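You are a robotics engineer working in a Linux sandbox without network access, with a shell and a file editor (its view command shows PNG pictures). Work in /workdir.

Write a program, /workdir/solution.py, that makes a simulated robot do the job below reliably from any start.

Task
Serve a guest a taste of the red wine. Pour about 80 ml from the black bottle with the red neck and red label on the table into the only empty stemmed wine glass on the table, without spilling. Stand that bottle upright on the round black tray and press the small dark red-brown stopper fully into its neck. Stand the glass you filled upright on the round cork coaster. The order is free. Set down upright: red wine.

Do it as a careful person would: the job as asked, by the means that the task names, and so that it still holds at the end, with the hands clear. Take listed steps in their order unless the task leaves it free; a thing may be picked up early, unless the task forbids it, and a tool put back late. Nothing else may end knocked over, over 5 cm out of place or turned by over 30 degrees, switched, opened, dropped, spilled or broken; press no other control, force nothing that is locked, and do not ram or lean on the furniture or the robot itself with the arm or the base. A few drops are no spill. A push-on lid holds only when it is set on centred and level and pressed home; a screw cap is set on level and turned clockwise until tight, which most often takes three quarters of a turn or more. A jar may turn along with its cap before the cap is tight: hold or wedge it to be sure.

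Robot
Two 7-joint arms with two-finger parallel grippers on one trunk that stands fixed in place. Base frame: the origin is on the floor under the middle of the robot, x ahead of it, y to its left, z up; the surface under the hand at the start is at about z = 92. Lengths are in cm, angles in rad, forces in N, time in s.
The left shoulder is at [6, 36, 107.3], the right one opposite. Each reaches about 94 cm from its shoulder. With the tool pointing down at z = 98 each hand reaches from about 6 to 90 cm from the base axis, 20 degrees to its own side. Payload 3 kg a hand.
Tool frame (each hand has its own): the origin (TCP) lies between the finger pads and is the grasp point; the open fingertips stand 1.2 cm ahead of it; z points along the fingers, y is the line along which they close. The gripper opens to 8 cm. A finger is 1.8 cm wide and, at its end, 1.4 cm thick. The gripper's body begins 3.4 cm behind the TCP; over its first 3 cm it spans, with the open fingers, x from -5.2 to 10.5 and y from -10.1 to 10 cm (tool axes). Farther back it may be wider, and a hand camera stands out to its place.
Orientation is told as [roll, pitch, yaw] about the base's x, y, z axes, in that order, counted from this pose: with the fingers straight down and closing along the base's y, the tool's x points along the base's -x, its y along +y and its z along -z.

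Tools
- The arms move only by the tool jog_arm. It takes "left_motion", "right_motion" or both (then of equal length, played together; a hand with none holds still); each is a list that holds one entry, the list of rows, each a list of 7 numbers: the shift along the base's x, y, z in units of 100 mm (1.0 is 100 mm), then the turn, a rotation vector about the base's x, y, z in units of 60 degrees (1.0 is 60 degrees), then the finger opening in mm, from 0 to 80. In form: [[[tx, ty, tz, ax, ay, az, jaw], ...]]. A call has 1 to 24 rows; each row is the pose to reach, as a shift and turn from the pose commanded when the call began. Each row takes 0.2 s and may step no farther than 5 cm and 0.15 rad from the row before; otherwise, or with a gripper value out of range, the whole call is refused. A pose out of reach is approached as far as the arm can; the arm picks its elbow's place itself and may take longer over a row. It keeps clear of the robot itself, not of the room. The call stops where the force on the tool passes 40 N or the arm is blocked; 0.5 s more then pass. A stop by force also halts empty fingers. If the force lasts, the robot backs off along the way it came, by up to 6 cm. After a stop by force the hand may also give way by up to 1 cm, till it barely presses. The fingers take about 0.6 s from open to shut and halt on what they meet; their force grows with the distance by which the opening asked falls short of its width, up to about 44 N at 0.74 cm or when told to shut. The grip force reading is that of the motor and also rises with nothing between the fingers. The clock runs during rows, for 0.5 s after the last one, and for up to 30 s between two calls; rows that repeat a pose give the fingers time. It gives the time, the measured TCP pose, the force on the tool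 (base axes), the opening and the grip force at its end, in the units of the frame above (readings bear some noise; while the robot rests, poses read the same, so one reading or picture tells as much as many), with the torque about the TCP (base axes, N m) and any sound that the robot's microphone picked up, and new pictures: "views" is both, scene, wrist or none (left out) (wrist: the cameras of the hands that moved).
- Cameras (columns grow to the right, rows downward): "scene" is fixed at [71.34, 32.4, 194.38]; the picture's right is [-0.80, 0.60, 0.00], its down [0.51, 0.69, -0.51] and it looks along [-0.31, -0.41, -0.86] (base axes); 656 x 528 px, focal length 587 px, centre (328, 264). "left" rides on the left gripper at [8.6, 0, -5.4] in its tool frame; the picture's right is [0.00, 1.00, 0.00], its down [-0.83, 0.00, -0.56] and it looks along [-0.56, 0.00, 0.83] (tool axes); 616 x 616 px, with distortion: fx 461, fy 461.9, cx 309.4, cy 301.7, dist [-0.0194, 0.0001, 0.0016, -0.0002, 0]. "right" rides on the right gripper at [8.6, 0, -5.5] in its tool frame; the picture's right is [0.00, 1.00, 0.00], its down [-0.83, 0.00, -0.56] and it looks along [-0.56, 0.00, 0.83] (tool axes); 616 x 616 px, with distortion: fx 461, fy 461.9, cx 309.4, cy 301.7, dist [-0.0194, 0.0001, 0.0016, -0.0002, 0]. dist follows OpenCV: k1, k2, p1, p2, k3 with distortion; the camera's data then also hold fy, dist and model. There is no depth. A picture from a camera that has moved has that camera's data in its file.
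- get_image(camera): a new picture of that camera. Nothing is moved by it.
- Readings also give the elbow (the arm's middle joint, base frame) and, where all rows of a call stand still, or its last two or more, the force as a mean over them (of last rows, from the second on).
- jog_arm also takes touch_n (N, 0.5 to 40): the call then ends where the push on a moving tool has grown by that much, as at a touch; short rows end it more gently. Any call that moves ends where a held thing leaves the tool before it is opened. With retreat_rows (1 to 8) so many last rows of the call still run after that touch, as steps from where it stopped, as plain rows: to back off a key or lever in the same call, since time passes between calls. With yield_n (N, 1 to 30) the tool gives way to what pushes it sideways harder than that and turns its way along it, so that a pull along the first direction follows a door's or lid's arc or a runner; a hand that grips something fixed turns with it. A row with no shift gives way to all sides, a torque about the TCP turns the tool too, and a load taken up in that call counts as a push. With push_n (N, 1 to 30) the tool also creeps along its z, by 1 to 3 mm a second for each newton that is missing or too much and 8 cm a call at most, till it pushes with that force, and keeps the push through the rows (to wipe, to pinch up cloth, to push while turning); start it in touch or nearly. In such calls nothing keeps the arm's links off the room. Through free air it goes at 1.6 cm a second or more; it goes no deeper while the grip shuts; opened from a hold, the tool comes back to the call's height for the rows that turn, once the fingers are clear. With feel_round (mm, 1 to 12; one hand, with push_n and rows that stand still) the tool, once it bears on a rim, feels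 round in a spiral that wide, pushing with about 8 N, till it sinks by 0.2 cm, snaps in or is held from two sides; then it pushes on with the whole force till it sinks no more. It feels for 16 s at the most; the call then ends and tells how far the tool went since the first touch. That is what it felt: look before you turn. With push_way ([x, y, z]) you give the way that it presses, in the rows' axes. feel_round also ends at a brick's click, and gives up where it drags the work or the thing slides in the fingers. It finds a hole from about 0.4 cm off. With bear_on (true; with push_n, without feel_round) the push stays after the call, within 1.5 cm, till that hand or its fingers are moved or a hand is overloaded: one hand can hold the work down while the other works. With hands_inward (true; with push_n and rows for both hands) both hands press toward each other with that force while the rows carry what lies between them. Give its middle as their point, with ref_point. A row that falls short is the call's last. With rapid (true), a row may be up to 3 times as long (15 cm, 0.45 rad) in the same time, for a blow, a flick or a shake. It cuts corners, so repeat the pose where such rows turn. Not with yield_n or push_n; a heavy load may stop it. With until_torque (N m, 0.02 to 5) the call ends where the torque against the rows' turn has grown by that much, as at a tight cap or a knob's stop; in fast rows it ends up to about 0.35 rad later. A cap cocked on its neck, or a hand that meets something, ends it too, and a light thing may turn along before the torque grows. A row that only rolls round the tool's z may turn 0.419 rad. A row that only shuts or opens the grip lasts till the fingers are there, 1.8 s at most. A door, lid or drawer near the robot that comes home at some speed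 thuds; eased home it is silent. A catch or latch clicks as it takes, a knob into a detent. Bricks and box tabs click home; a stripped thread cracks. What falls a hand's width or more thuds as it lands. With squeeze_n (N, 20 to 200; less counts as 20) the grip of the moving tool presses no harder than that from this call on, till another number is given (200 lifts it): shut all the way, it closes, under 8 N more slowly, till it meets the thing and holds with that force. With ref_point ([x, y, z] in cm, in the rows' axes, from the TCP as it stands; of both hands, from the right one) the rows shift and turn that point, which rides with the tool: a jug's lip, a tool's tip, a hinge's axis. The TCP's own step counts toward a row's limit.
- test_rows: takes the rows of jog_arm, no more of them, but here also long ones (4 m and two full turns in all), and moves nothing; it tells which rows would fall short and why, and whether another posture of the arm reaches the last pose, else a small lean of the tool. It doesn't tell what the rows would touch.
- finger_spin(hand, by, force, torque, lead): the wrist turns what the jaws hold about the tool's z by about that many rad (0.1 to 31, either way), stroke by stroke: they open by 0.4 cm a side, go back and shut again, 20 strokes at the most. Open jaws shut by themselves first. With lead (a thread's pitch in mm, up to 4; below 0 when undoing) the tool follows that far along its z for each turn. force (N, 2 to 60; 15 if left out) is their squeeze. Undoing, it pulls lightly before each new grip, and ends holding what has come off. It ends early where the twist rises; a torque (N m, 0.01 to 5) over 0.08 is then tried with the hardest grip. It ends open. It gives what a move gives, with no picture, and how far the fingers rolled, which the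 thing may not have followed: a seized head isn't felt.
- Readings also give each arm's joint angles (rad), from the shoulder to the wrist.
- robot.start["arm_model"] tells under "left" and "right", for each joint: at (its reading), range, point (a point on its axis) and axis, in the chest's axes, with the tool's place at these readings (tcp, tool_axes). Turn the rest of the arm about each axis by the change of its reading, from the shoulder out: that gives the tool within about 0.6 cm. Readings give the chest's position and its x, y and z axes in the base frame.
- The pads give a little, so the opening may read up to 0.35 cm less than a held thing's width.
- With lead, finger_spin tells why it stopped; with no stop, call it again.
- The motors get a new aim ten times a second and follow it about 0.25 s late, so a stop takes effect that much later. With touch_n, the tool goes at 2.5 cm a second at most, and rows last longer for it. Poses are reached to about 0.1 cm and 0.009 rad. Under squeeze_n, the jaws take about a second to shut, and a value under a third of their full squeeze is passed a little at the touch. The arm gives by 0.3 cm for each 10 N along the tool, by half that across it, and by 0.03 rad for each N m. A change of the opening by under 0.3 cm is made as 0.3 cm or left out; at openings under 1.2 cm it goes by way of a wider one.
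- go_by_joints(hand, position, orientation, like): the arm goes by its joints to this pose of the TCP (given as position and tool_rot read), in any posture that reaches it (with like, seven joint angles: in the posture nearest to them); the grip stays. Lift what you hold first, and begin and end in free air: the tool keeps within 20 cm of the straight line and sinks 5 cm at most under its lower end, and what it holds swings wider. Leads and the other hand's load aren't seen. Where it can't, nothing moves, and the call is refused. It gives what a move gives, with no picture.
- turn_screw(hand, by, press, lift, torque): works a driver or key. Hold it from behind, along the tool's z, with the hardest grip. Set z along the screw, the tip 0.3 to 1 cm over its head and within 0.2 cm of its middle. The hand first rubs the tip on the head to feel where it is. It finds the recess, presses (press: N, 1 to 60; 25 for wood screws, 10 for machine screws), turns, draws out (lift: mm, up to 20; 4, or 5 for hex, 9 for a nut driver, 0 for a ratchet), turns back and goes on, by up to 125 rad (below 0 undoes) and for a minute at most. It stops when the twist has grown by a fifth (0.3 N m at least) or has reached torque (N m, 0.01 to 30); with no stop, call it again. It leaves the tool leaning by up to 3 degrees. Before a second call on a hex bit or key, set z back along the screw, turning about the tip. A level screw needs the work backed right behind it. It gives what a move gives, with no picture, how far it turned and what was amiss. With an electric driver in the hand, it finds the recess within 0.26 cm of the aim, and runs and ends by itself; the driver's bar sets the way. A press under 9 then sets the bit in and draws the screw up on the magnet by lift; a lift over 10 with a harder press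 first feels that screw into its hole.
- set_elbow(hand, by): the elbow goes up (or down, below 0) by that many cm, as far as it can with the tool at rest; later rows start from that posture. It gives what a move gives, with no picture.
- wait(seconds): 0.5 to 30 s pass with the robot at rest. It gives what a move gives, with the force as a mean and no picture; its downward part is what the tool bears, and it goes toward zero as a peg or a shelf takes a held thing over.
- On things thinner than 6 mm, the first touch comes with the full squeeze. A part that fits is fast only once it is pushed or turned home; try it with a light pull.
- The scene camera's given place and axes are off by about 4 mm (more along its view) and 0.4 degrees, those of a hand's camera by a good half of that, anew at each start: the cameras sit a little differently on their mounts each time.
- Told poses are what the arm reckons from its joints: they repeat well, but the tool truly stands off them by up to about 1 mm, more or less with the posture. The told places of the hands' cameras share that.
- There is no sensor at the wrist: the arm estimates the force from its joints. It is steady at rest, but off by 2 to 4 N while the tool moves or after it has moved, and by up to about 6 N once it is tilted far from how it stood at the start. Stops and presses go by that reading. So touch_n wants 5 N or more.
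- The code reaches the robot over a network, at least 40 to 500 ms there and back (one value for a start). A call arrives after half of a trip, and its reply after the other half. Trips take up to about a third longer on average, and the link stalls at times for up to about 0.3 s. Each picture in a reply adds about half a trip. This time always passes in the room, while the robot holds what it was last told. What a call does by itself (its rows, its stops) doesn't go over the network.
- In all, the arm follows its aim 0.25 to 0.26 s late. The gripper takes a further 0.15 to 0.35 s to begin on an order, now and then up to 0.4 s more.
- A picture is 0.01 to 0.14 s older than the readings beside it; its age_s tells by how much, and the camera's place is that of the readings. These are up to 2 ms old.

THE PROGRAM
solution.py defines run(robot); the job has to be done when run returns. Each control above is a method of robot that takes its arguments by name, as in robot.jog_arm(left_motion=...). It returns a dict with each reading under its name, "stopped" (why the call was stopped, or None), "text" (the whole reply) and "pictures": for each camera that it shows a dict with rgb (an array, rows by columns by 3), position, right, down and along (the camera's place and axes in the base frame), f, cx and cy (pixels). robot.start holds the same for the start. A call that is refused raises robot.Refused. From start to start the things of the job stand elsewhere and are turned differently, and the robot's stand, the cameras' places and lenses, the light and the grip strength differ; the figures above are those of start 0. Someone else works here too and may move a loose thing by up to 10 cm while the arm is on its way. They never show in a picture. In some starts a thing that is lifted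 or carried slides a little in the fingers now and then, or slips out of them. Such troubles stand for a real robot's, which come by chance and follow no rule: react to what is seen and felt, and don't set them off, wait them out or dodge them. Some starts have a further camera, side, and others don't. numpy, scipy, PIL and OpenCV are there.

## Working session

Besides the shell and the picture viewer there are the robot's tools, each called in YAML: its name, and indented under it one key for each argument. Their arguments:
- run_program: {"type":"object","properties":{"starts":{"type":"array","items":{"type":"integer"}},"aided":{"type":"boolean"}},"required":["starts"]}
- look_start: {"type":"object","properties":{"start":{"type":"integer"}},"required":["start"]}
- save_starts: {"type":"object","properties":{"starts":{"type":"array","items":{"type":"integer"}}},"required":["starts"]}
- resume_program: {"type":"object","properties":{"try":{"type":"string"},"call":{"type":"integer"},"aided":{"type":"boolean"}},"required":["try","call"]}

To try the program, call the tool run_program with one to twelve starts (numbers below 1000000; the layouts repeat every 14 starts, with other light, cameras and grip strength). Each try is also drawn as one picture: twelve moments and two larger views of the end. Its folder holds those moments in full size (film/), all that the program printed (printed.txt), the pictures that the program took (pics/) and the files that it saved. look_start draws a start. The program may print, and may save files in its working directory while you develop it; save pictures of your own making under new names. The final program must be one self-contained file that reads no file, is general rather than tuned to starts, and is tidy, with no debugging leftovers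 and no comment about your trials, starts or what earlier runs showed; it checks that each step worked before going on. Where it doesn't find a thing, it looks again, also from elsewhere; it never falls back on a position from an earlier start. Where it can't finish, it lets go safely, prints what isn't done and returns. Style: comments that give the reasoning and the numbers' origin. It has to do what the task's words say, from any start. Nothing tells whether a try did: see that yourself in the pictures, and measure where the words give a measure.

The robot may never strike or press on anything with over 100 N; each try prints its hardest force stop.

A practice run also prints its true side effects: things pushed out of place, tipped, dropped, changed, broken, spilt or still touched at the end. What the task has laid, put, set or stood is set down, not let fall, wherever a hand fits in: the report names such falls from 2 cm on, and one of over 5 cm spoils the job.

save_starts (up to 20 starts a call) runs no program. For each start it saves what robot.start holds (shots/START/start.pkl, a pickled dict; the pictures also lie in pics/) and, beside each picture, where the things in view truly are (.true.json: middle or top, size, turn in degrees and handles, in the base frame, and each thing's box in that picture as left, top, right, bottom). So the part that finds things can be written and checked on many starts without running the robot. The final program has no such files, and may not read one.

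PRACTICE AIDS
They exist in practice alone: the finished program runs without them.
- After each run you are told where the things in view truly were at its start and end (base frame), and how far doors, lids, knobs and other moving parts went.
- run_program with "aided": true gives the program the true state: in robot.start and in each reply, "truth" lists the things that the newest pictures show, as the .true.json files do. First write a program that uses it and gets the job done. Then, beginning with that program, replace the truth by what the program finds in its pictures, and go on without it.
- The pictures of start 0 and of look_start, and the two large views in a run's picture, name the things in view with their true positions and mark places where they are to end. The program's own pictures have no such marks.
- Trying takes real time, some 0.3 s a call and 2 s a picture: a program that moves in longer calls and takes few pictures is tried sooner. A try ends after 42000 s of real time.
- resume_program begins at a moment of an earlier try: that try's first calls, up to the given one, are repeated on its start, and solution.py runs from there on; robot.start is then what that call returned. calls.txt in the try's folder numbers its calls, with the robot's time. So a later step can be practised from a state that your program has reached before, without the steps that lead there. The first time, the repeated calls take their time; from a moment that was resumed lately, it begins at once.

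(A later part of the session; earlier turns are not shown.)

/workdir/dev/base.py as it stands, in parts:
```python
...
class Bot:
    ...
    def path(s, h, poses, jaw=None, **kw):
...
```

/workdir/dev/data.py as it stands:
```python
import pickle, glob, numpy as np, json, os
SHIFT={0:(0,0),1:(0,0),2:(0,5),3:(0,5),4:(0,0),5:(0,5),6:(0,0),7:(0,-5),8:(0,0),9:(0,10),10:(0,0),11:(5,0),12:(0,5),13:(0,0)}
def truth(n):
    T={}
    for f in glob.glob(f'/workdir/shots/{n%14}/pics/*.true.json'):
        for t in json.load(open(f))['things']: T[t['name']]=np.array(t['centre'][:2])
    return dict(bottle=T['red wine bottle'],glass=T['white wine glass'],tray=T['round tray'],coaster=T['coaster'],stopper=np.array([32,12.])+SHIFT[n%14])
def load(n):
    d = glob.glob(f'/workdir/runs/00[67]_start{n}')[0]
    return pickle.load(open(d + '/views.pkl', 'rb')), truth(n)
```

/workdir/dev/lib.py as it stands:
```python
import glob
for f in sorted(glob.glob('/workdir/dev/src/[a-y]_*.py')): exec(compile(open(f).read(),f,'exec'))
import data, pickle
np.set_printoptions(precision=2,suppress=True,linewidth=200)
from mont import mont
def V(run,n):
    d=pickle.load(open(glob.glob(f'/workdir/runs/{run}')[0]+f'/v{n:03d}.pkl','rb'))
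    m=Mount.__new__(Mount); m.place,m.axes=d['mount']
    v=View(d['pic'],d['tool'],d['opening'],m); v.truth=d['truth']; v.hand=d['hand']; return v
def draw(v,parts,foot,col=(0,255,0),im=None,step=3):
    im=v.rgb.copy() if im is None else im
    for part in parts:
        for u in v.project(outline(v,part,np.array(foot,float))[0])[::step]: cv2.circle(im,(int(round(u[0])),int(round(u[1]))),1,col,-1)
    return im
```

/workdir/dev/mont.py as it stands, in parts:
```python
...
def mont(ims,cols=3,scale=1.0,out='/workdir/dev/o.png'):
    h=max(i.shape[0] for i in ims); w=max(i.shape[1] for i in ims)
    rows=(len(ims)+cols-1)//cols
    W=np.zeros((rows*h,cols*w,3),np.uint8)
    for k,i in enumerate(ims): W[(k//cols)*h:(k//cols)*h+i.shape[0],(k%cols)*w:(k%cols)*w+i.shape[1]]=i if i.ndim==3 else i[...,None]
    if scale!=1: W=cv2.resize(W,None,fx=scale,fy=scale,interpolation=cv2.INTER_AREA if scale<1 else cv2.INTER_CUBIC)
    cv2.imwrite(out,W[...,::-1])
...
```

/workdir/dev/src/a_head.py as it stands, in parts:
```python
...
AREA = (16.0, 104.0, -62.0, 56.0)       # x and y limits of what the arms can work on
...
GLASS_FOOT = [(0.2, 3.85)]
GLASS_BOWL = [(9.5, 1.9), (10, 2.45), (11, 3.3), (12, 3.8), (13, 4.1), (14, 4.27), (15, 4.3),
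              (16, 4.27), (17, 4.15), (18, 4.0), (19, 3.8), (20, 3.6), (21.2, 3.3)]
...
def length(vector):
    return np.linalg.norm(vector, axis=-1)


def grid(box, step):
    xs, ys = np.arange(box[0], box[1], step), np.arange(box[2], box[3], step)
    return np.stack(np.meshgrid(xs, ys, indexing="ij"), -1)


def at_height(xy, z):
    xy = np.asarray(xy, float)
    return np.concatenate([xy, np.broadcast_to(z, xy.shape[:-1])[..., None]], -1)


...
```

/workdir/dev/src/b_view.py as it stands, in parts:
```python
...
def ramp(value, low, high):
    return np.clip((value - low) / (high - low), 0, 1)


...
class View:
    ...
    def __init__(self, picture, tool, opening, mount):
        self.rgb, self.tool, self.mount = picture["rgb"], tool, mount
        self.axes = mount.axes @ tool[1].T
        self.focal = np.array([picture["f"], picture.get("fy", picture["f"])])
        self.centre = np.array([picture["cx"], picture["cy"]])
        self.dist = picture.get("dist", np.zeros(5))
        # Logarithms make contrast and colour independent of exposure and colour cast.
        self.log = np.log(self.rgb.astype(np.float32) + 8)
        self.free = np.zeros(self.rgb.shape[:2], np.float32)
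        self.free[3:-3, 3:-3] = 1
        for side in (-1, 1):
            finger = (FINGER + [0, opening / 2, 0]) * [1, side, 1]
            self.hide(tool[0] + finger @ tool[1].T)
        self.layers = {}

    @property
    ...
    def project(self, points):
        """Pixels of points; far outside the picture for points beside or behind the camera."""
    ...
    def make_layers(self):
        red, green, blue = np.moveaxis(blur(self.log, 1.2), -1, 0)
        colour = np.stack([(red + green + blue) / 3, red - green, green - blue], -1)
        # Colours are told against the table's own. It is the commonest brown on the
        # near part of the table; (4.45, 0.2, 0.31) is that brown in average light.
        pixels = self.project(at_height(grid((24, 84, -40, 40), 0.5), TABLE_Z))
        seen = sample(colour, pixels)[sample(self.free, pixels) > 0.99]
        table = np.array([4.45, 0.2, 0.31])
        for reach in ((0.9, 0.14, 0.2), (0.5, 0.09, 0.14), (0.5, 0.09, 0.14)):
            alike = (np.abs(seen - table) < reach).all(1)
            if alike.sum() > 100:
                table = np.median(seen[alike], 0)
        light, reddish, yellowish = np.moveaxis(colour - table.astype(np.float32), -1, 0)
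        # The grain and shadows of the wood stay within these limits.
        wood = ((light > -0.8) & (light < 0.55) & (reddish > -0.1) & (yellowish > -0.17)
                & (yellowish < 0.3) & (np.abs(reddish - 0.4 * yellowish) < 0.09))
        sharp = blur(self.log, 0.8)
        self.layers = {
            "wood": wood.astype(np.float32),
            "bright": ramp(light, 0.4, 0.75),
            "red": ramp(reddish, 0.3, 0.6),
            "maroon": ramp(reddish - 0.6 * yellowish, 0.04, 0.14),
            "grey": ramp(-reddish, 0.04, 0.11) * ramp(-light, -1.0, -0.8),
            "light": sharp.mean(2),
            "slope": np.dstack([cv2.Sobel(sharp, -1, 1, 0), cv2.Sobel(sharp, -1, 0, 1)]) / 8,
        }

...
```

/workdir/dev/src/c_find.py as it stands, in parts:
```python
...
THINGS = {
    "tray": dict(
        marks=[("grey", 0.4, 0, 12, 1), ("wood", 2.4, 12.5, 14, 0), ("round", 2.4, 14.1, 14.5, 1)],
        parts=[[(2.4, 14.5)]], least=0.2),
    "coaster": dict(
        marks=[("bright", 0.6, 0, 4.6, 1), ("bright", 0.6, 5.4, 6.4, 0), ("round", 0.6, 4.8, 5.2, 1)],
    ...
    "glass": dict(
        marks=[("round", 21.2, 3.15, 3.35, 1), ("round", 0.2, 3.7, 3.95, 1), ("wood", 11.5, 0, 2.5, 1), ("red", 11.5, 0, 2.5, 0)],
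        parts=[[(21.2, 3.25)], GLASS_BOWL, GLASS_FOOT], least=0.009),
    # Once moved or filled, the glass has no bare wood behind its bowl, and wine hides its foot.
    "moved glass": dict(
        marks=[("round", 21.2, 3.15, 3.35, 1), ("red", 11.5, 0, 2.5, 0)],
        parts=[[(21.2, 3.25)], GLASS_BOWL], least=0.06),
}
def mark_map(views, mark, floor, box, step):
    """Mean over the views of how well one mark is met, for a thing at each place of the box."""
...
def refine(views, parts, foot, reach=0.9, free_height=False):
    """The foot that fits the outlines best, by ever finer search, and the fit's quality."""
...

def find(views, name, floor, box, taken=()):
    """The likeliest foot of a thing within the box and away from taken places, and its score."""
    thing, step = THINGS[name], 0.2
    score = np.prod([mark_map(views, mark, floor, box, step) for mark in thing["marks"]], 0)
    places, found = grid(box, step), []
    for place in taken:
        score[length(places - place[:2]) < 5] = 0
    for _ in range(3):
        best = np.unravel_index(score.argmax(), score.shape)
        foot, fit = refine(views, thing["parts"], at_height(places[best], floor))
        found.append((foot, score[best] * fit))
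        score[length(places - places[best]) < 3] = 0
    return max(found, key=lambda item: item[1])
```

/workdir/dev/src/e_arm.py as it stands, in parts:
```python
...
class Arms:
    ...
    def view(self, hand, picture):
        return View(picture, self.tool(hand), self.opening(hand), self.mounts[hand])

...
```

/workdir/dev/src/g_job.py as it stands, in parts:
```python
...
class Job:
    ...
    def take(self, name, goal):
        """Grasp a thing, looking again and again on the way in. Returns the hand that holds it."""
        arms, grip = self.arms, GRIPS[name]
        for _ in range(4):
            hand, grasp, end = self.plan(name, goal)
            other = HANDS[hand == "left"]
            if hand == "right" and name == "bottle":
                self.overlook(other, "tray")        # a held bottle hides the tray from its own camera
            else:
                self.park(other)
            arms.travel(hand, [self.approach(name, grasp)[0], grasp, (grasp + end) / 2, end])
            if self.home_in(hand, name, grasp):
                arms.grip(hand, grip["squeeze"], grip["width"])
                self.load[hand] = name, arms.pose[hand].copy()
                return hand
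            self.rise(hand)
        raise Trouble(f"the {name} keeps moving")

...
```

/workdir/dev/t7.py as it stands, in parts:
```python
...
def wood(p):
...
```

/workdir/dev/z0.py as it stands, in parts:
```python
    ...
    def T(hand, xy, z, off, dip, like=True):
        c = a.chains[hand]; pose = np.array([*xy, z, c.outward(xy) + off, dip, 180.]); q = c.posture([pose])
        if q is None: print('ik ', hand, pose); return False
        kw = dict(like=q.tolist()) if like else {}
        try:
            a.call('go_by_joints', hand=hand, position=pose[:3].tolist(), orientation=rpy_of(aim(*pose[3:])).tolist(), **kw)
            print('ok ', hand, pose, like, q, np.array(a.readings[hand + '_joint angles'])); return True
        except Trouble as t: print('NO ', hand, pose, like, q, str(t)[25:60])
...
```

```bash
cd /workdir; cat dev/ex3.py dev/ex4.py dev/mont.py; cat runs/010_start0/log.txt | cut -c1-200; ls runs/004* runs/005* | head -80
```

```text
def pour_pose(G, th, ahead=0.5, up=20.7):
    R = aim(0, 0, 180 - th)
    my = np.interp(th, [0, 30, 55, 70, 90], [-13, -6, -0.6, -0.6, -0.8]); mz = np.interp(th, [0, 30, 55, 70, 90], [129, 127, 118.8, 117.6, 117])
    M = np.array([G[0], G[1] + my, mz])
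    return M - R @ [up, 0, ahead], R
def level(pic, G):
    zs = np.arange(9.3, 15, 0.05)
    uv = project(pic, np.c_[np.tile(G, (len(zs), 1)), 92.4 + zs]).round().astype(int)
    a = pic['rgb'].astype(float)
    red = (a[..., 0] > 1.9 * a[..., 1] + 10) & (a[..., 0] > 1.9 * a[..., 2] + 10)
    m = np.array([red[v, u - 20:u + 20].mean() for u, v in uv])
    return (m > 0.5).sum() * 0.05
def run(robot):
    robot.start = robot.start if 'left_position' in robot.start else robot.wait(seconds=0.5)
    b = Bot(robot); b.jaw['right'] = 0
    G = np.array([55.2, 15.4])
    b.move('left', *cam_pose([G[0] - 19, G[1] + 9, 113], [*G, 108]))
    b.path('right', [pour_pose(G, t) for t in np.arange(0, 56, 3.)])
    th = 55; log = []
    def obs():
        r = b.call('wait', seconds=0.5); f = r['right_mean force']
        pic = b.look('left', f'{th:.1f}'); lv = level(pic, G)
        print(f"t {r['clock']:.1f} th {th:.1f} true {np.degrees(np.arccos(b.pose('right')[1][2,0])):.2f} lv {lv:.2f} F {f} T {r['right_ft_torque']}", r.get('sound'))
        log.append((r['clock'], th, lv, f)); return lv
    lv = 0
    while th < 100 and lv < 0.2:
        b.path('right', [pour_pose(G, th + 0.75), pour_pose(G, th + 1.5)]); th += 1.5
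        lv = obs()
    for k in range(12):
        for j in range(4):
            lv = obs()
            if lv > 5: break
        if lv > 4.8: break
        th += 0.7; b.path('right', [pour_pose(G, th)])
    b.path('right', [pour_pose(G, t) for t in np.arange(th - 4, 50, -4.)]); th = 50
    obs(); obs()
    print(b.last['text'])
    r = b.call('get_image', camera='scene'); print(r['truth'][:2])
    pickle.dump(log, open('log.pkl', 'wb'))
def pour_pose(G, th, ahead=0.5, up=20.7):
    R = aim(0, 0, 180 - th)
    my = np.interp(th, [0, 30, 55, 70, 90], [-13, -6, -1.0, -1.0, -1.2]); mz = np.interp(th, [0, 30, 55, 70, 90], [129, 127, 118.8, 117.2, 116.2])
    M = np.array([G[0], G[1] + my, mz])
    return M - R @ [up, 0, ahead], R
def run(robot):
    b = Bot(robot); b.jaw['right'] = 0
    G = np.array([55.2, 15.4])
    def watch(yaw, dist=27, dip=46):
        R = aim(yaw, dip); e = np.array([*(G - dist * np.array([np.cos(np.radians(yaw)), np.sin(np.radians(yaw))])), 105.3])
        b.move('left', e - R @ CAM_POS, R)
    b.path('right', [pour_pose(G, t) for t in np.arange(0, 73, 3.)])
    def weigh():
        r = b.call('wait', seconds=1); r = b.call('wait', seconds=1)
        print(f"W t {r['clock']:.1f} {r['right_mean force']} {r['right_ft_torque']} {r['right_position']} {r['right_joint angles']}")
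    for k in range(4):
        b.path('right', [pour_pose(G, t) for t in (74, 76, 78)]); weigh()
        b.path('right', [pour_pose(G, t) for t in (76, 74, 72)]); weigh()
    for k in range(3):
        p, R = b.pose('right'); p, R = pour_pose(G, 72)
        b.move('right', p + [2, 2, 3], R, step=1); weigh()
        b.move('right', p, R, step=1); weigh()
    for yaw in (-45, -60, -75, -90, -105, -120):
        watch(yaw); b.look('left', f'yaw{yaw}')
    watch(-65)
    b.path('right', [pour_pose(G, t) for t in (74, 76, 78, 80, 82)])
import sys,pickle,glob,cv2,numpy as np
def load(f):
    return pickle.load(open(f,'rb'))['rgb'] if f.endswith('.pkl') else cv2.imread(f)[...,::-1]
def mont(ims,cols=3,scale=1.0,out='/workdir/dev/o.png'):
    h=max(i.shape[0] for i in ims); w=max(i.shape[1] for i in ims)
    rows=(len(ims)+cols-1)//cols
    W=np.zeros((rows*h,cols*w,3),np.uint8)
    for k,i in enumerate(ims): W[(k//cols)*h:(k//cols)*h+i.shape[0],(k%cols)*w:(k%cols)*w+i.shape[1]]=i if i.ndim==3 else i[...,None]
    if scale!=1: W=cv2.resize(W,None,fx=scale,fy=scale,interpolation=cv2.INTER_AREA if scale<1 else cv2.INTER_CUBIC)
    cv2.imwrite(out,W[...,::-1])
if __name__=='__main__':
    cols=int(sys.argv[1]); sc=float(sys.argv[2]); rot=sys.argv[3]=='r'
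    ims=[load(f) for f in sys.argv[4:]]
    mont([np.ascontiguousarray(i[::-1,::-1]) if rot else i for i in ims],cols,sc)
   5.5 go_b l [ 46.02  24.   139.98] q[ 0.3 -0.5  0.   1.8 -0.1  1.5 -2.8] F[ 0.  1. -0.] w8.0    
  10.7 go_b r [ 46.01 -21.95 140.01] q[ 0.4 -0.5  0.   1.8 -0.1  1.5 -2.8] F[-1. -1.  1.] w8.0    
  12.3 go_b r [ 65.99 -26.04 139.99] q[ 0.2 -0.1 -0.   1.6 -0.1  1.1 -2.9] F[0. 0. 3.] w8.0    
  15.2 go_b r [ 24.76 -71.3  138.01] q[-1.  -0.7 -0.1  2.1 -0.1  1.2 -3.1] F[0. 0. 0.] w8.0    
  16.6 go_b l [ 66.01  24.01 140.02] q[ 0.3 -0.1 -0.   1.6 -0.2  1.1 -2.9] F[0. 0. 0.] w8.0    
  19.0 go_b l [ 62.     0.1  140.01] q[ 0.4  0.1  0.2  1.4 -0.2  1.1 -2.8] F[1. 0. 1.] w8.0    
   v006 tray [50.26  2.33 92.  ] score 0.483  err [-0.04  0.13  0.  ] 0.0
   v006 coaster [ 27.38 -27.84  92.  ] score 0.147  err [-0.12 -0.14  0.  ] 0.0
   v006 stopper [31.87 12.15 92.  ] score 0.207  err  
   v006 bottle [71.39 -7.93 92.  ] score 0.049  err [-0.21  0.07  0.  ] 0.0
   v006 glass [73.23  3.71 92.  ] score 0.020  err [-0.07  0.11  0.  ] 0.0
floor 92.0 [array([ 8.42,  0.17, -5.78]), array([ 8.23, -0.13, -5.  ])]
  34.5 go_b l [ 73.17   3.67 138.05] q[-0.4  0.3  1.   1.4 -0.   0.6 -3.4] F[ 2.  1. -0.] w8.0    
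  35.3 jog_ l [ 73.27   3.68 137.95] q[-0.4  0.3  1.   1.4 -0.   0.6 -3.4] F[0. 0. 0.] w8.0    
   v007 glass [73.2   3.73 92.  ] score 0.093  err [-0.1   0.13  0.  ] 0.0
  38.7 jog_ l [ 73.21   3.77 126.51] q[-0.5  0.3  1.1  1.7 -0.1  0.3 -3.4] F[ 0. -1. -1.] w8.0    
   v008 glass [73.19  3.74 92.  ] score 0.081  err [-0.11  0.14  0.  ] 0.0
  41.9 jog_ l [ 73.19   3.74 116.94] q[-0.5  0.4  1.   1.9 -0.3  0.1 -3.3] F[-0.  0.  0.] w8.0    
   v009 glass [73.06  3.73 92.  ] score 0.083  err [-0.24  0.13  0.  ] 0.0
  44.1 jog_ l [ 73.03   3.72 116.97] q[-0.5  0.4  1.   1.9 -0.3  0.1 -3.3] F[0. 1. 0.] w8.0    
  46.8 jog_ l [ 73.07   3.79 112.51] q[-0.4  0.5  0.9  1.9 -0.3  0.  -3.3] F[ 0. -1.  0.] w8.0 {'touch_n': 7}   
  48.6 jog_ l [ 73.07   3.81 112.51] q[-0.4  0.5  0.9  1.9 -0.3  0.  -3.3] F[ 0. -0.  0.] w7.32 {'squeeze_n': 25}   
  50.4 jog_ l [ 73.03   3.65 116.55] q[-0.5  0.4  1.   1.9 -0.3  0.1 -3.3] F[-1. -0. -2.] w7.32    
  53.6 jog_ l [ 62.62   9.45 116.54] q[-1.9  0.1  2.2  2.3 -0.5 -0.1 -2.8] F[ 1. -0. -2.] w7.32    
   v010 tray [50.02  2.36 92.  ] score 0.101 NOT FOUND err [-0.28  0.16  0.  ] 0.0
  57.1 jog_ l [ 51.62   9.93 116.5 ] q[-2.1  0.5  2.6  2.5 -1.4  0.4 -1.7] F[ 2. -1.  2.] w7.32    
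   v011 tray [50.05  2.27 92.  ] score 0.256  err [-0.25  0.07  0.  ] 0.0
  61.9 jog_ l [ 51.41   9.85 112.85] q[-1.9  0.4  2.4  2.5 -1.7  0.4 -1.6] F[2. 0. 0.] w7.32 {'touch_n': 5} stopped in row 14 (left hand): the force on the tool changed by as much as was asked; the co
  65.1 jog_ l [ 51.43   9.88 112.75] q[-1.9  0.4  2.4  2.5 -1.6  0.4 -1.6] F[ 2.  0. -1.] w8.0    
  65.9 jog_ l [ 51.44   9.86 112.85] q[-1.9  0.4  2.4  2.5 -1.7  0.4 -1.6] F[ 1.  0. -0.] w8.0    
  68.3 jog_ l [ 51.34   9.89 138.06] q[-1.8  0.6  2.6  2.1 -1.   0.9 -2.2] F[2. 1. 1.] w8.0    
  75.5 go_b l [ 43.43  23.27 138.03] q[ 0.  -0.6 -0.   2.1  0.7  1.5  1.9] F[-2.  1. -3.] w8.0    
   v012 tray [50.21  2.36 92.  ] score 0.464  err [-0.09  0.16  0.  ] 0.0
   v012 glass [50.31 12.24 92.4 ] score 0.143  err [-1.29  2.54  0.  ] 0.0
  84.2 go_b l [ 50.35  12.26 137.99] q[ 0.5 -0.4  0.   1.9 -0.2  1.2 -2.8] F[ 0.  3. -0.] w8.0    
  85.0 jog_ l [ 50.28  12.15 137.97] q[ 0.5 -0.4  0.   1.9 -0.2  1.2 -2.8] F[ 0.  3. -0.] w8.0    
   v013 glass [51.56  9.91 92.4 ] score 0.233  err [-0.04  0.21  0.  ] 0.0
  87.4 go_b l [ 51.55   9.9  138.04] q[ 0.5 -0.3  0.   1.8 -0.2  1.2 -2.8] F[ 1.  3. -1.] w8.0    
  88.2 jog_ l [ 51.57   9.93 137.99] q[ 0.5 -0.3  0.   1.8 -0.2  1.2 -2.8] F[ 2.  2. -1.] w8.0    
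   v014 glass [51.62  9.82 92.4 ] score 0.209  err [0.02 0.12 0.  ] 0.0
  91.5 jog_ l [ 51.59   9.78 126.89] q[ 0.5 -0.4  0.   2.1 -0.2  0.9 -2.8] F[ 1. -0.  1.] w8.0    
   v015 glass [51.42  9.96 92.4 ] score 0.214  err [-0.18  0.26  0.  ] 0.0
  94.5 jog_ l [ 51.5    9.94 117.41] q[ 0.5 -0.4  0.   2.4 -0.2  0.7 -2.7] F[ 1.  1. -1.] w8.0    
   v016 glass [44.37 15.25 92.  ] score 0.070  err [-7.23  5.55 -0.4 ] 0.0
  96.7 jog_ l [ 51.37  10.05 117.31] q[ 0.5 -0.4  0.   2.4 -0.2  0.6 -2.7] F[ 1.  0. -0.] w8.0    
  98.7 jog_ l [ 51.42   9.98 138.1 ] q[ 0.6 -0.3  0.   1.8 -0.2  1.2 -2.8] F[1. 2. 0.] w8.0    
 100.8 go_b l [ 44.43  15.17 138.  ] q[ 0.5 -0.6  0.   2.  -0.1  1.2 -2.8] F[ 1.  2. -0.] w8.0    
 101.7 jog_ l [ 44.34  15.24 138.  ] q[ 0.5 -0.6  0.   2.  -0.1  1.2 -2.8] F[ 2.  2. -0.] w8.0    
   v017 glass [51.52  9.95 92.4 ] score 0.235  err [-0.08  0.25  0.  ] 0.0
 105.2 go_b l [ 51.46  10.03 137.96] q[ 0.5 -0.3  0.   1.8 -0.1  1.2 -2.8] F[ 2.  2. -0.] w8.0    
 106.2 jog_ l [ 51.55   9.97 138.09] q[ 0.5 -0.3  0.   1.8 -0.1  1.2 -2.8] F[3. 2. 0.] w8.0    
   v018 glass [51.61  9.83 92.4 ] score 0.211  err [0.01 0.13 0.  ] 0.0
 110.2 jog_ l [ 51.67   9.72 126.89] q[ 0.5 -0.4  0.   2.1 -0.2  0.9 -2.8] F[2. 1. 1.] w8.0    
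   v019 glass [51.41  9.97 92.4 ] score 0.208  err [-0.19  0.27  0.  ] 0.0
 113.2 jog_ l [ 51.44   9.98 117.35] q[ 0.5 -0.4  0.   2.4 -0.2  0.7 -2.7] F[ 0.  1. -2.] w8.0    
   v020 glass [42.66 13.92 92.  ] score 0.073  err [-8.94  4.22 -0.4 ] 0.0
 115.4 jog_ l [ 51.42   9.96 117.36] q[ 0.5 -0.4  0.   2.4 -0.2  0.7 -2.7] F[ 0.  1. -2.] w8.0    
 117.4 jog_ l [ 51.38   9.98 138.  ] q[ 0.5 -0.3  0.   1.8 -0.2  1.2 -2.8] F[-0.  1. -2.] w8.0    
TROUBLE the glass keeps moving
runs/004_start6:
calls.txt
film
film.png
log.pkl
pics
printed.txt
solution.py
v000_left_56.5.pkl
v001_left_58.0.pkl
v002_left_59.5.pkl
v003_left_61.0.pkl
v004_left_62.5.pkl
v005_left_64.0.pkl
v006_left_65.5.pkl
v007_left_67.0.pkl
v008_left_68.5.pkl
v009_left_70.0.pkl
v010_left_71.5.pkl
v011_left_73.0.pkl
v012_left_74.5.pkl
v013_left_76.0.pkl
v014_left_77.5.pkl
v015_left_79.0.pkl
v016_left_80.5.pkl
v017_left_82.0.pkl
v018_left_83.5.pkl
v019_left_85.0.pkl
v020_left_86.5.pkl
v021_left_88.0.pkl
v022_left_89.5.pkl
v023_left_91.0.pkl
v024_left_92.5.pkl
v025_left_94.0.pkl
v026_left_95.5.pkl
v027_left_97.0.pkl
v028_left_98.5.pkl
v029_left_100.0.pkl
v030_left_100.0.pkl
v031_left_100.0.pkl
v032_left_100.0.pkl
v033_left_100.0.pkl
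v034_left_100.7.pkl
v035_left_100.7.pkl
v036_left_100.7.pkl
v037_left_100.7.pkl
v038_left_101.4.pkl
v039_left_101.4.pkl
v040_left_101.4.pkl
v041_left_101.4.pkl
v042_left_102.1.pkl
v043_left_102.1.pkl
v044_left_102.1.pkl
v045_left_102.1.pkl
v046_left_102.8.pkl
v047_left_102.8.pkl
v048_left_102.8.pkl
v049_left_102.8.pkl
v050_left_103.5.pkl
v051_left_103.5.pkl
v052_left_103.5.pkl
v053_left_103.5.pkl
v054_left_104.2.pkl
v055_left_104.2.pkl
v056_left_104.2.pkl
v057_left_104.2.pkl
v058_left_104.9.pkl
v059_left_104.9.pkl
v060_left_104.9.pkl
v061_left_104.9.pkl
v062_left_105.6.pkl
v063_left_105.6.pkl
v064_left_105.6.pkl
v065_left_105.6.pkl
v066_left_106.3.pkl
v067_left_106.3.pkl
v068_left_106.3.pkl
v069_left_106.3.pkl
v070_left_107.0.pkl
v071_left_107.0.pkl
```

View /workdir/start0/pics/000_scene.png

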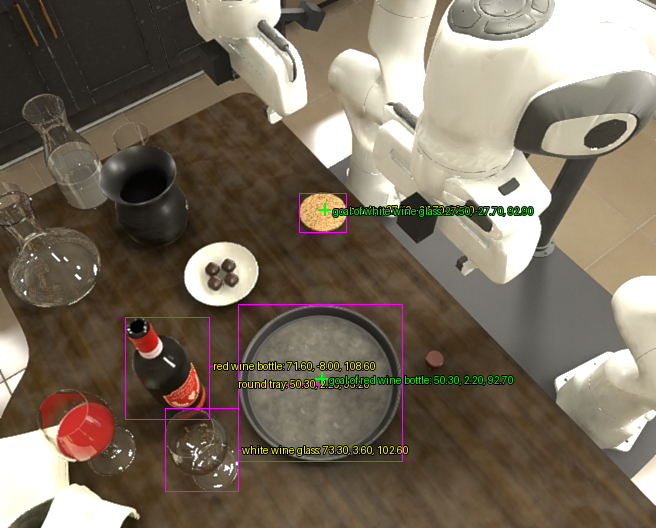

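```bash
cd /workdir/dev; cat > t12.py <<'EOF'
from lib import *
ims=[V('010_start0',n).rgb[::-1,::-1].copy() for n in (7,8,9,10,12,16)]
mont(ims,3,0.7)
EOF
python3 t12.py
```

```text
(no output)
```

View /workdir/dev/o.png

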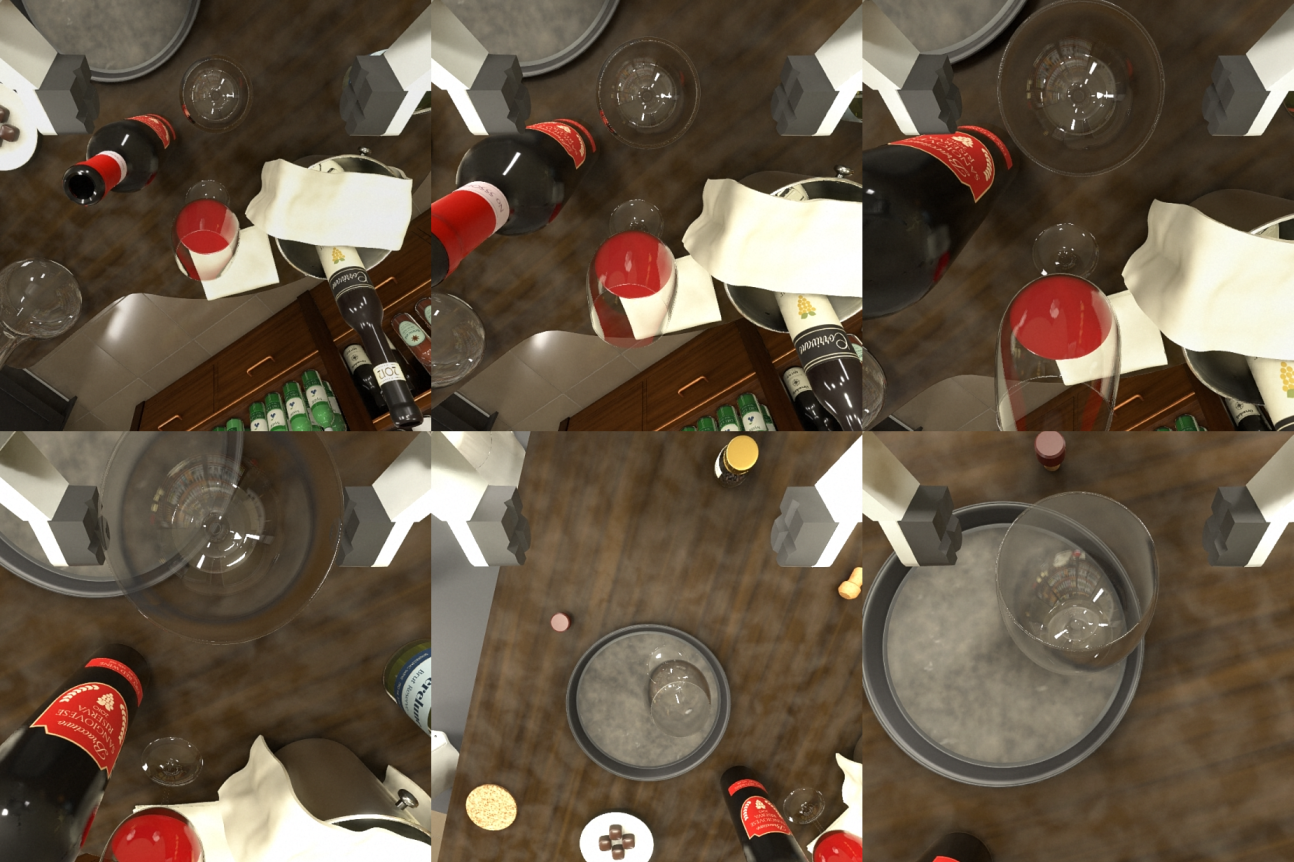

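```bash
cd /workdir/dev; python3 - <<'EOF'
import re
p='src/c_find.py'; s=open(p).read()
s=s.replace('''("round", 0.2, 3.7, 3.95, 1), ("wood", 11.5, 0, 2.5, 1), ("red", 11.5, 0, 2.5, 0)],
        parts=[[(21.2, 3.25)], GLASS_BOWL, GLASS_FOOT], least=0.009),''','''("round", 0.2, 3.7, 3.95, 1), ("wood", 11.5, 0, 2.5, 1), ("red", 11.5, 0, 2.5, 0)],
        parts=[[(21.2, 3.25)], GLASS_BOWL, GLASS_FOOT], least=0.009),''')
s=s.replace('''    # Once moved or filled, the glass has no bare wood behind its bowl, and wine hides its foot.
    "moved glass": dict(
        marks=[("round", 21.2, 3.15, 3.35, 1), ("red", 11.5, 0, 2.5, 0)],
        parts=[[(21.2, 3.25)], GLASS_BOWL], least=0.06),''','''    # On the tray, the empty bowl shows grey behind it as well as wood.
    "moved glass": dict(
        marks=[("round", 21.2, 3.15, 3.35, 1), ("round", 0.2, 3.7, 3.95, 1), ("bare", 11.5, 0, 2.5, 1), ("red", 11.5, 0, 2.5, 0)],
        parts=[[(21.2, 3.25)], GLASS_BOWL, GLASS_FOOT], least=0.009),''')
old=s[s.index('def find(views'):]
new='''def find(views, name, floor, box, taken=()):
    """The likeliest foot of a thing within the box and away from taken places, and its score."""
    thing = THINGS[name]
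    # A glass's rim is a line of 2 pixels, so the search grid's cells may span 1.5 at most.
    top = max(mark[1] for mark in thing["marks"])
    middle = np.array([np.mean(box[:2]), np.mean(box[2:]), floor + top])
    step = np.clip(min(1.5 * length(view.eye - middle) / view.focal[0] for view in views), 0.06, 0.2)
    step = 0.2 if box == AREA else step
    score = np.prod([mark_map(views, mark, floor, box, step) for mark in thing["marks"]], 0)
    places, found = grid(box, step), []
    for place in taken:
        score[length(places - place[:2]) < 5] = 0
    for _ in range(3):
        best = np.unravel_index(score.argmax(), score.shape)
        foot, fit = refine(views, thing["parts"], at_height(places[best], floor), 4.5 * step)
        found.append((foot, score[best] * fit))
        score[length(places - places[best]) < 2] = 0
    return max(found, key=lambda item: item[1])
'''
s=s.replace(old,new); open(p,'w').write(s)
p='src/b_view.py'; s=open(p).read()
s=s.replace('''        self.layers = {
            "wood": wood.astype(np.float32),''','''        grey = ramp(-reddish, 0.04, 0.11) * ramp(-light, -1.0, -0.8)
        self.layers = {
            "wood": wood.astype(np.float32),
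            "grey": grey,
            "bare": np.maximum(wood, grey),''').replace('''            "grey": ramp(-reddish, 0.04, 0.11) * ramp(-light, -1.0, -0.8),\n''','')
open(p,'w').write(s)
EOF
cat > t13.py <<'EOF'
from lib import *
import time,os
for run in ('008_start0','008_start7','008_start9','008_start11','009_start0','010_start0','010_start7','010_start9','010_start11'):
    for n in range(7,40):
        if not os.path.exists(f'/workdir/runs/{run}/v{n:03d}.pkl'): break
        v=V(run,n); T=v.truth['glass']
        if T[2]>93: continue
        t=time.time(); x,y=T[:2]+[0.37,-0.22]
        f,s=find([v],'moved glass',T[2],(x-13,x+13,y-13,y+13))
        t=time.time()-t
        f2,s2=find([v],'moved glass',T[2],(x-13,x+13,y-13,y+13),[T])
        print(run,n,T[:3],'eye',v.eye,'err',f-T[:3],f'{s:.3f} other {s2:.4f} t {t:.1f}')
EOF
python3 t13.py
```

```text
010_start0 7 [73.3  3.6 92. ] eye [ 73.24   3.51 148.15] err [-0.09  0.13  0.  ] 0.132 other 0.0134 t 0.4
010_start0 8 [73.3  3.6 92. ] eye [ 73.17   3.55 136.73] err [-0.1   0.14  0.  ] 0.103 other 0.0098 t 0.4
010_start0 9 [73.3  3.6 92. ] eye [ 73.17   3.55 127.19] err [-0.23  0.11  0.  ] 0.107 other 0.0062 t 0.6
010_start0 12 [51.6  9.7 92.4] eye [ 43.85  21.41 148.07] err [-0.71  2.03  0.  ] 0.011 other 0.0099 t 0.3
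010_start0 13 [51.6  9.7 92.4] eye [ 54.52  10.97 147.2 ] err [0.03 0.27 0.  ] 0.056 other 0.0050 t 0.3
010_start0 14 [51.6  9.7 92.4] eye [ 55.77   8.65 147.22] err [-0.15  0.14  0.  ] 0.051 other 0.0091 t 0.3
010_start0 15 [51.6  9.7 92.4] eye [ 55.77   8.45 136.11] err [-0.16  0.24  0.  ] 0.035 other 0.0042 t 0.4
010_start0 16 [51.6  9.7 92.4] eye [ 55.76   8.61 126.6 ] err [-0.22  0.16  0.  ] 0.031 other 0.0052 t 0.5
010_start0 17 [51.6  9.7 92.4] eye [ 48.58  14.06 147.21] err [-0.21  0.22  0.  ] 0.061 other 0.0141 t 0.3
010_start0 18 [51.6  9.7 92.4] eye [ 55.78   8.67 147.3 ] err [0.02 0.13 0.  ] 0.051 other 0.0087 t 0.3
010_start0 19 [51.6  9.7 92.4] eye [ 55.83   8.47 136.13] err [-0.12  0.18  0.  ] 0.034 other 0.0040 t 0.4
010_start0 20 [51.6  9.7 92.4] eye [ 55.65   8.64 126.56] err [-0.26  0.18  0.  ] 0.029 other 0.0053 t 0.5
010_start9 7 [77.7 14.5 92. ] eye [ 79.67  14.4  147.78] err [ 0.01 -0.03  0.  ] 0.150 other 0.0084 t 0.3
010_start9 8 [77.7 14.5 92. ] eye [ 79.65  14.35 136.37] err [-0.02 -0.04  0.  ] 0.154 other 0.0063 t 0.4
010_start9 9 [77.7 14.5 92. ] eye [ 79.65  14.34 126.72] err [-0.1  -0.01  0.  ] 0.098 other 0.0078 t 0.5
010_start9 12 [55.4 27.5 92.4] eye [ 43.14  35.95 147.77] err [-2.03  1.91  0.  ] 0.017 other 0.0073 t 0.3
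010_start9 13 [55.4 27.5 92.4] eye [ 43.15  35.95 147.77] err [-2.07  1.87  0.  ] 0.016 other 0.0070 t 0.3
```

```bash
cd /workdir/dev; cat > t14.py <<'EOF'
from lib import *
ims=[]
for run,n in (('010_start0',12),('010_start9',12)):
    v=V(run,n); T=v.truth['glass'][:3]; x,y=T[:2]
    box=(x-13,x+13,y-13,y+13)
    u=v.project(T+[0,0,12]).astype(int)
    c=lambda im: cv2.resize(im[max(u[1]-100,0):u[1]+100,max(u[0]-100,0):u[0]+100],(400,400),interpolation=cv2.INTER_CUBIC)
    ims.append(c(np.clip(v.rgb*1.8,0,255).astype(np.uint8))); ims.append(c(draw(v,THINGS['glass']['parts'],T)))
    for m in THINGS['moved glass']['marks'][:3]:
        s=mark_map([v],m,T[2],box,0.12); c0=np.array(s.shape)//2
        print(m,s.max(),s[c0[0]-3:c0[0]+4,c0[1]-3:c0[1]+4].max())
        ims.append(cv2.resize((s/s.max()*255).astype(np.uint8),(400,400)))
    print(refine([v],THINGS['glass']['parts'],T), [refine([v],[p],T) for p in THINGS['glass']['parts']])
mont(ims,5,0.8)
EOF
python3 t14.py
```

```text
('round', 21.2, 3.15, 3.35, 1) 0.50361747 0.502948
('round', 0.2, 3.7, 3.95, 1) 0.27146754 0.11188993
('bare', 11.5, 0, 2.5, 1) 0.9090909 0.8985908
(array([51.58,  9.87, 92.4 ]), np.float64(0.32055442626993463)) [(array([51.47, 10.  , 92.4 ]), np.float64(0.33737142378508717)), (array([51.6 ,  9.91, 92.4 ]), np.float64(0.42300439301545895)), (array([52.25,  9.14, 92.4 ]), np.float64(0.15478291127756497))]
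('round', 21.2, 3.15, 3.35, 1) 0.48712805 0.48712805
('round', 0.2, 3.7, 3.95, 1) 0.26182425 0.07248554
('bare', 11.5, 0, 2.5, 1) 0.9090909 0.9022724
(array([55.47, 27.54, 92.4 ]), np.float64(0.3078193236774477)) [(array([55.46, 27.61, 92.4 ]), np.float64(0.3029254218002013)), (array([55.46, 27.5 , 92.4 ]), np.float64(0.45373896802084196)), (array([55.76, 27.53, 92.4 ]), np.float64(0.15734556430358249))]
```

View /workdir/dev/o.png

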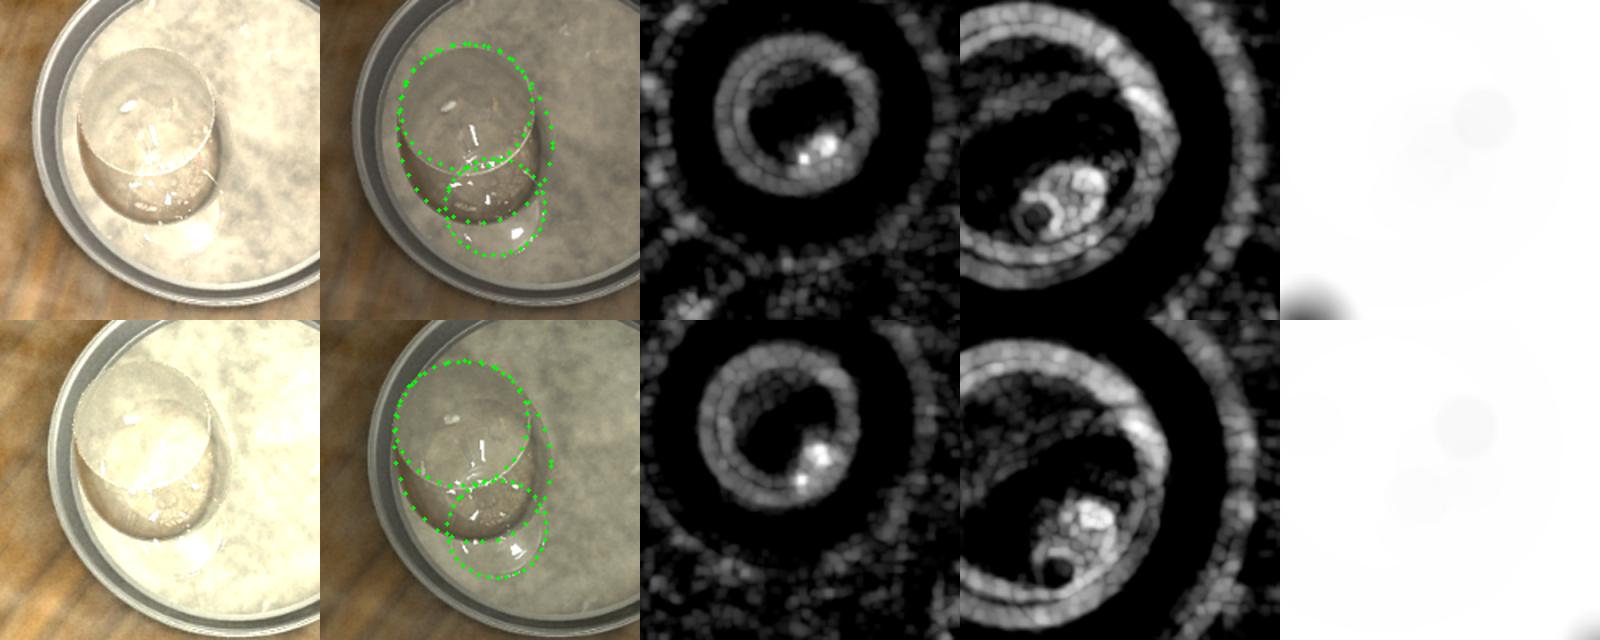

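```bash
cd /workdir/dev; python3 - <<'EOF'
p='src/c_find.py'; s=open(p).read()
s=s.replace('''    # On the tray, the empty bowl shows grey behind it as well as wood.
    "moved glass": dict(
        marks=[("round", 21.2, 3.15, 3.35, 1), ("round", 0.2, 3.7, 3.95, 1), ("bare", 11.5, 0, 2.5, 1), ("red", 11.5, 0, 2.5, 0)],
        parts=[[(21.2, 3.25)], GLASS_BOWL, GLASS_FOOT], least=0.009),''','''    # On the tray, grey shows through the bowl as well as wood, and the foot hardly shows.
    "moved glass": dict(
        marks=[("round", 21.2, 3.15, 3.35, 1), ("bare", 11.5, 0, 2.5, 1), ("red", 11.5, 0, 2.5, 0)],
        parts=[[(21.2, 3.25)], GLASS_BOWL, GLASS_FOOT], least=0.06),''')
s=s.replace("for _ in range(3):\n        best","for _ in range(4):\n        best")
open(p,'w').write(s)
EOF
python3 t13.py
```

```text
010_start0 7 [73.3  3.6 92. ] eye [ 73.24   3.51 148.15] err [-0.09  0.13  0.  ] 0.250 other 0.0528 t 0.4
010_start0 8 [73.3  3.6 92. ] eye [ 73.17   3.55 136.73] err [-0.1   0.14  0.  ] 0.245 other 0.0851 t 0.4
010_start0 9 [73.3  3.6 92. ] eye [ 73.17   3.55 127.19] err [-0.23  0.11  0.  ] 0.258 other 0.0659 t 0.5
010_start0 12 [51.6  9.7 92.4] eye [ 43.85  21.41 148.07] err [-0.02  0.17  0.  ] 0.133 other 0.0430 t 0.4
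010_start0 13 [51.6  9.7 92.4] eye [ 54.52  10.97 147.2 ] err [0.03 0.27 0.  ] 0.175 other 0.0417 t 0.3
010_start0 14 [51.6  9.7 92.4] eye [ 55.77   8.65 147.22] err [-0.15  0.14  0.  ] 0.168 other 0.0501 t 0.4
010_start0 15 [51.6  9.7 92.4] eye [ 55.77   8.45 136.11] err [-0.16  0.24  0.  ] 0.162 other 0.0406 t 0.4
010_start0 16 [51.6  9.7 92.4] eye [ 55.76   8.61 126.6 ] err [-0.22  0.16  0.  ] 0.134 other 0.0415 t 0.5
010_start0 17 [51.6  9.7 92.4] eye [ 48.58  14.06 147.21] err [-0.22  0.21  0.  ] 0.193 other 0.0592 t 0.4
010_start0 18 [51.6  9.7 92.4] eye [ 55.78   8.67 147.3 ] err [0.02 0.13 0.  ] 0.166 other 0.0478 t 0.4
010_start0 19 [51.6  9.7 92.4] eye [ 55.83   8.47 136.13] err [-0.17  0.23  0.  ] 0.159 other 0.0406 t 0.4
010_start0 20 [51.6  9.7 92.4] eye [ 55.65   8.64 126.56] err [-0.26  0.18  0.  ] 0.133 other 0.0415 t 0.5
010_start9 7 [77.7 14.5 92. ] eye [ 79.67  14.4  147.78] err [ 0.01 -0.03  0.  ] 0.298 other 0.0504 t 0.3
010_start9 8 [77.7 14.5 92. ] eye [ 79.65  14.35 136.37] err [-0.01 -0.05  0.  ] 0.297 other 0.0479 t 0.4
010_start9 9 [77.7 14.5 92. ] eye [ 79.65  14.34 126.72] err [-0.1  -0.01  0.  ] 0.211 other 0.0731 t 0.5
010_start9 12 [55.4 27.5 92.4] eye [ 43.14  35.95 147.77] err [0.06 0.02 0.  ] 0.122 other 0.0420 t 0.3
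010_start9 13 [55.4 27.5 92.4] eye [ 43.15  35.95 147.77] err [ 0.02 -0.01  0.  ] 0.122 other 0.0424 t 0.3
```

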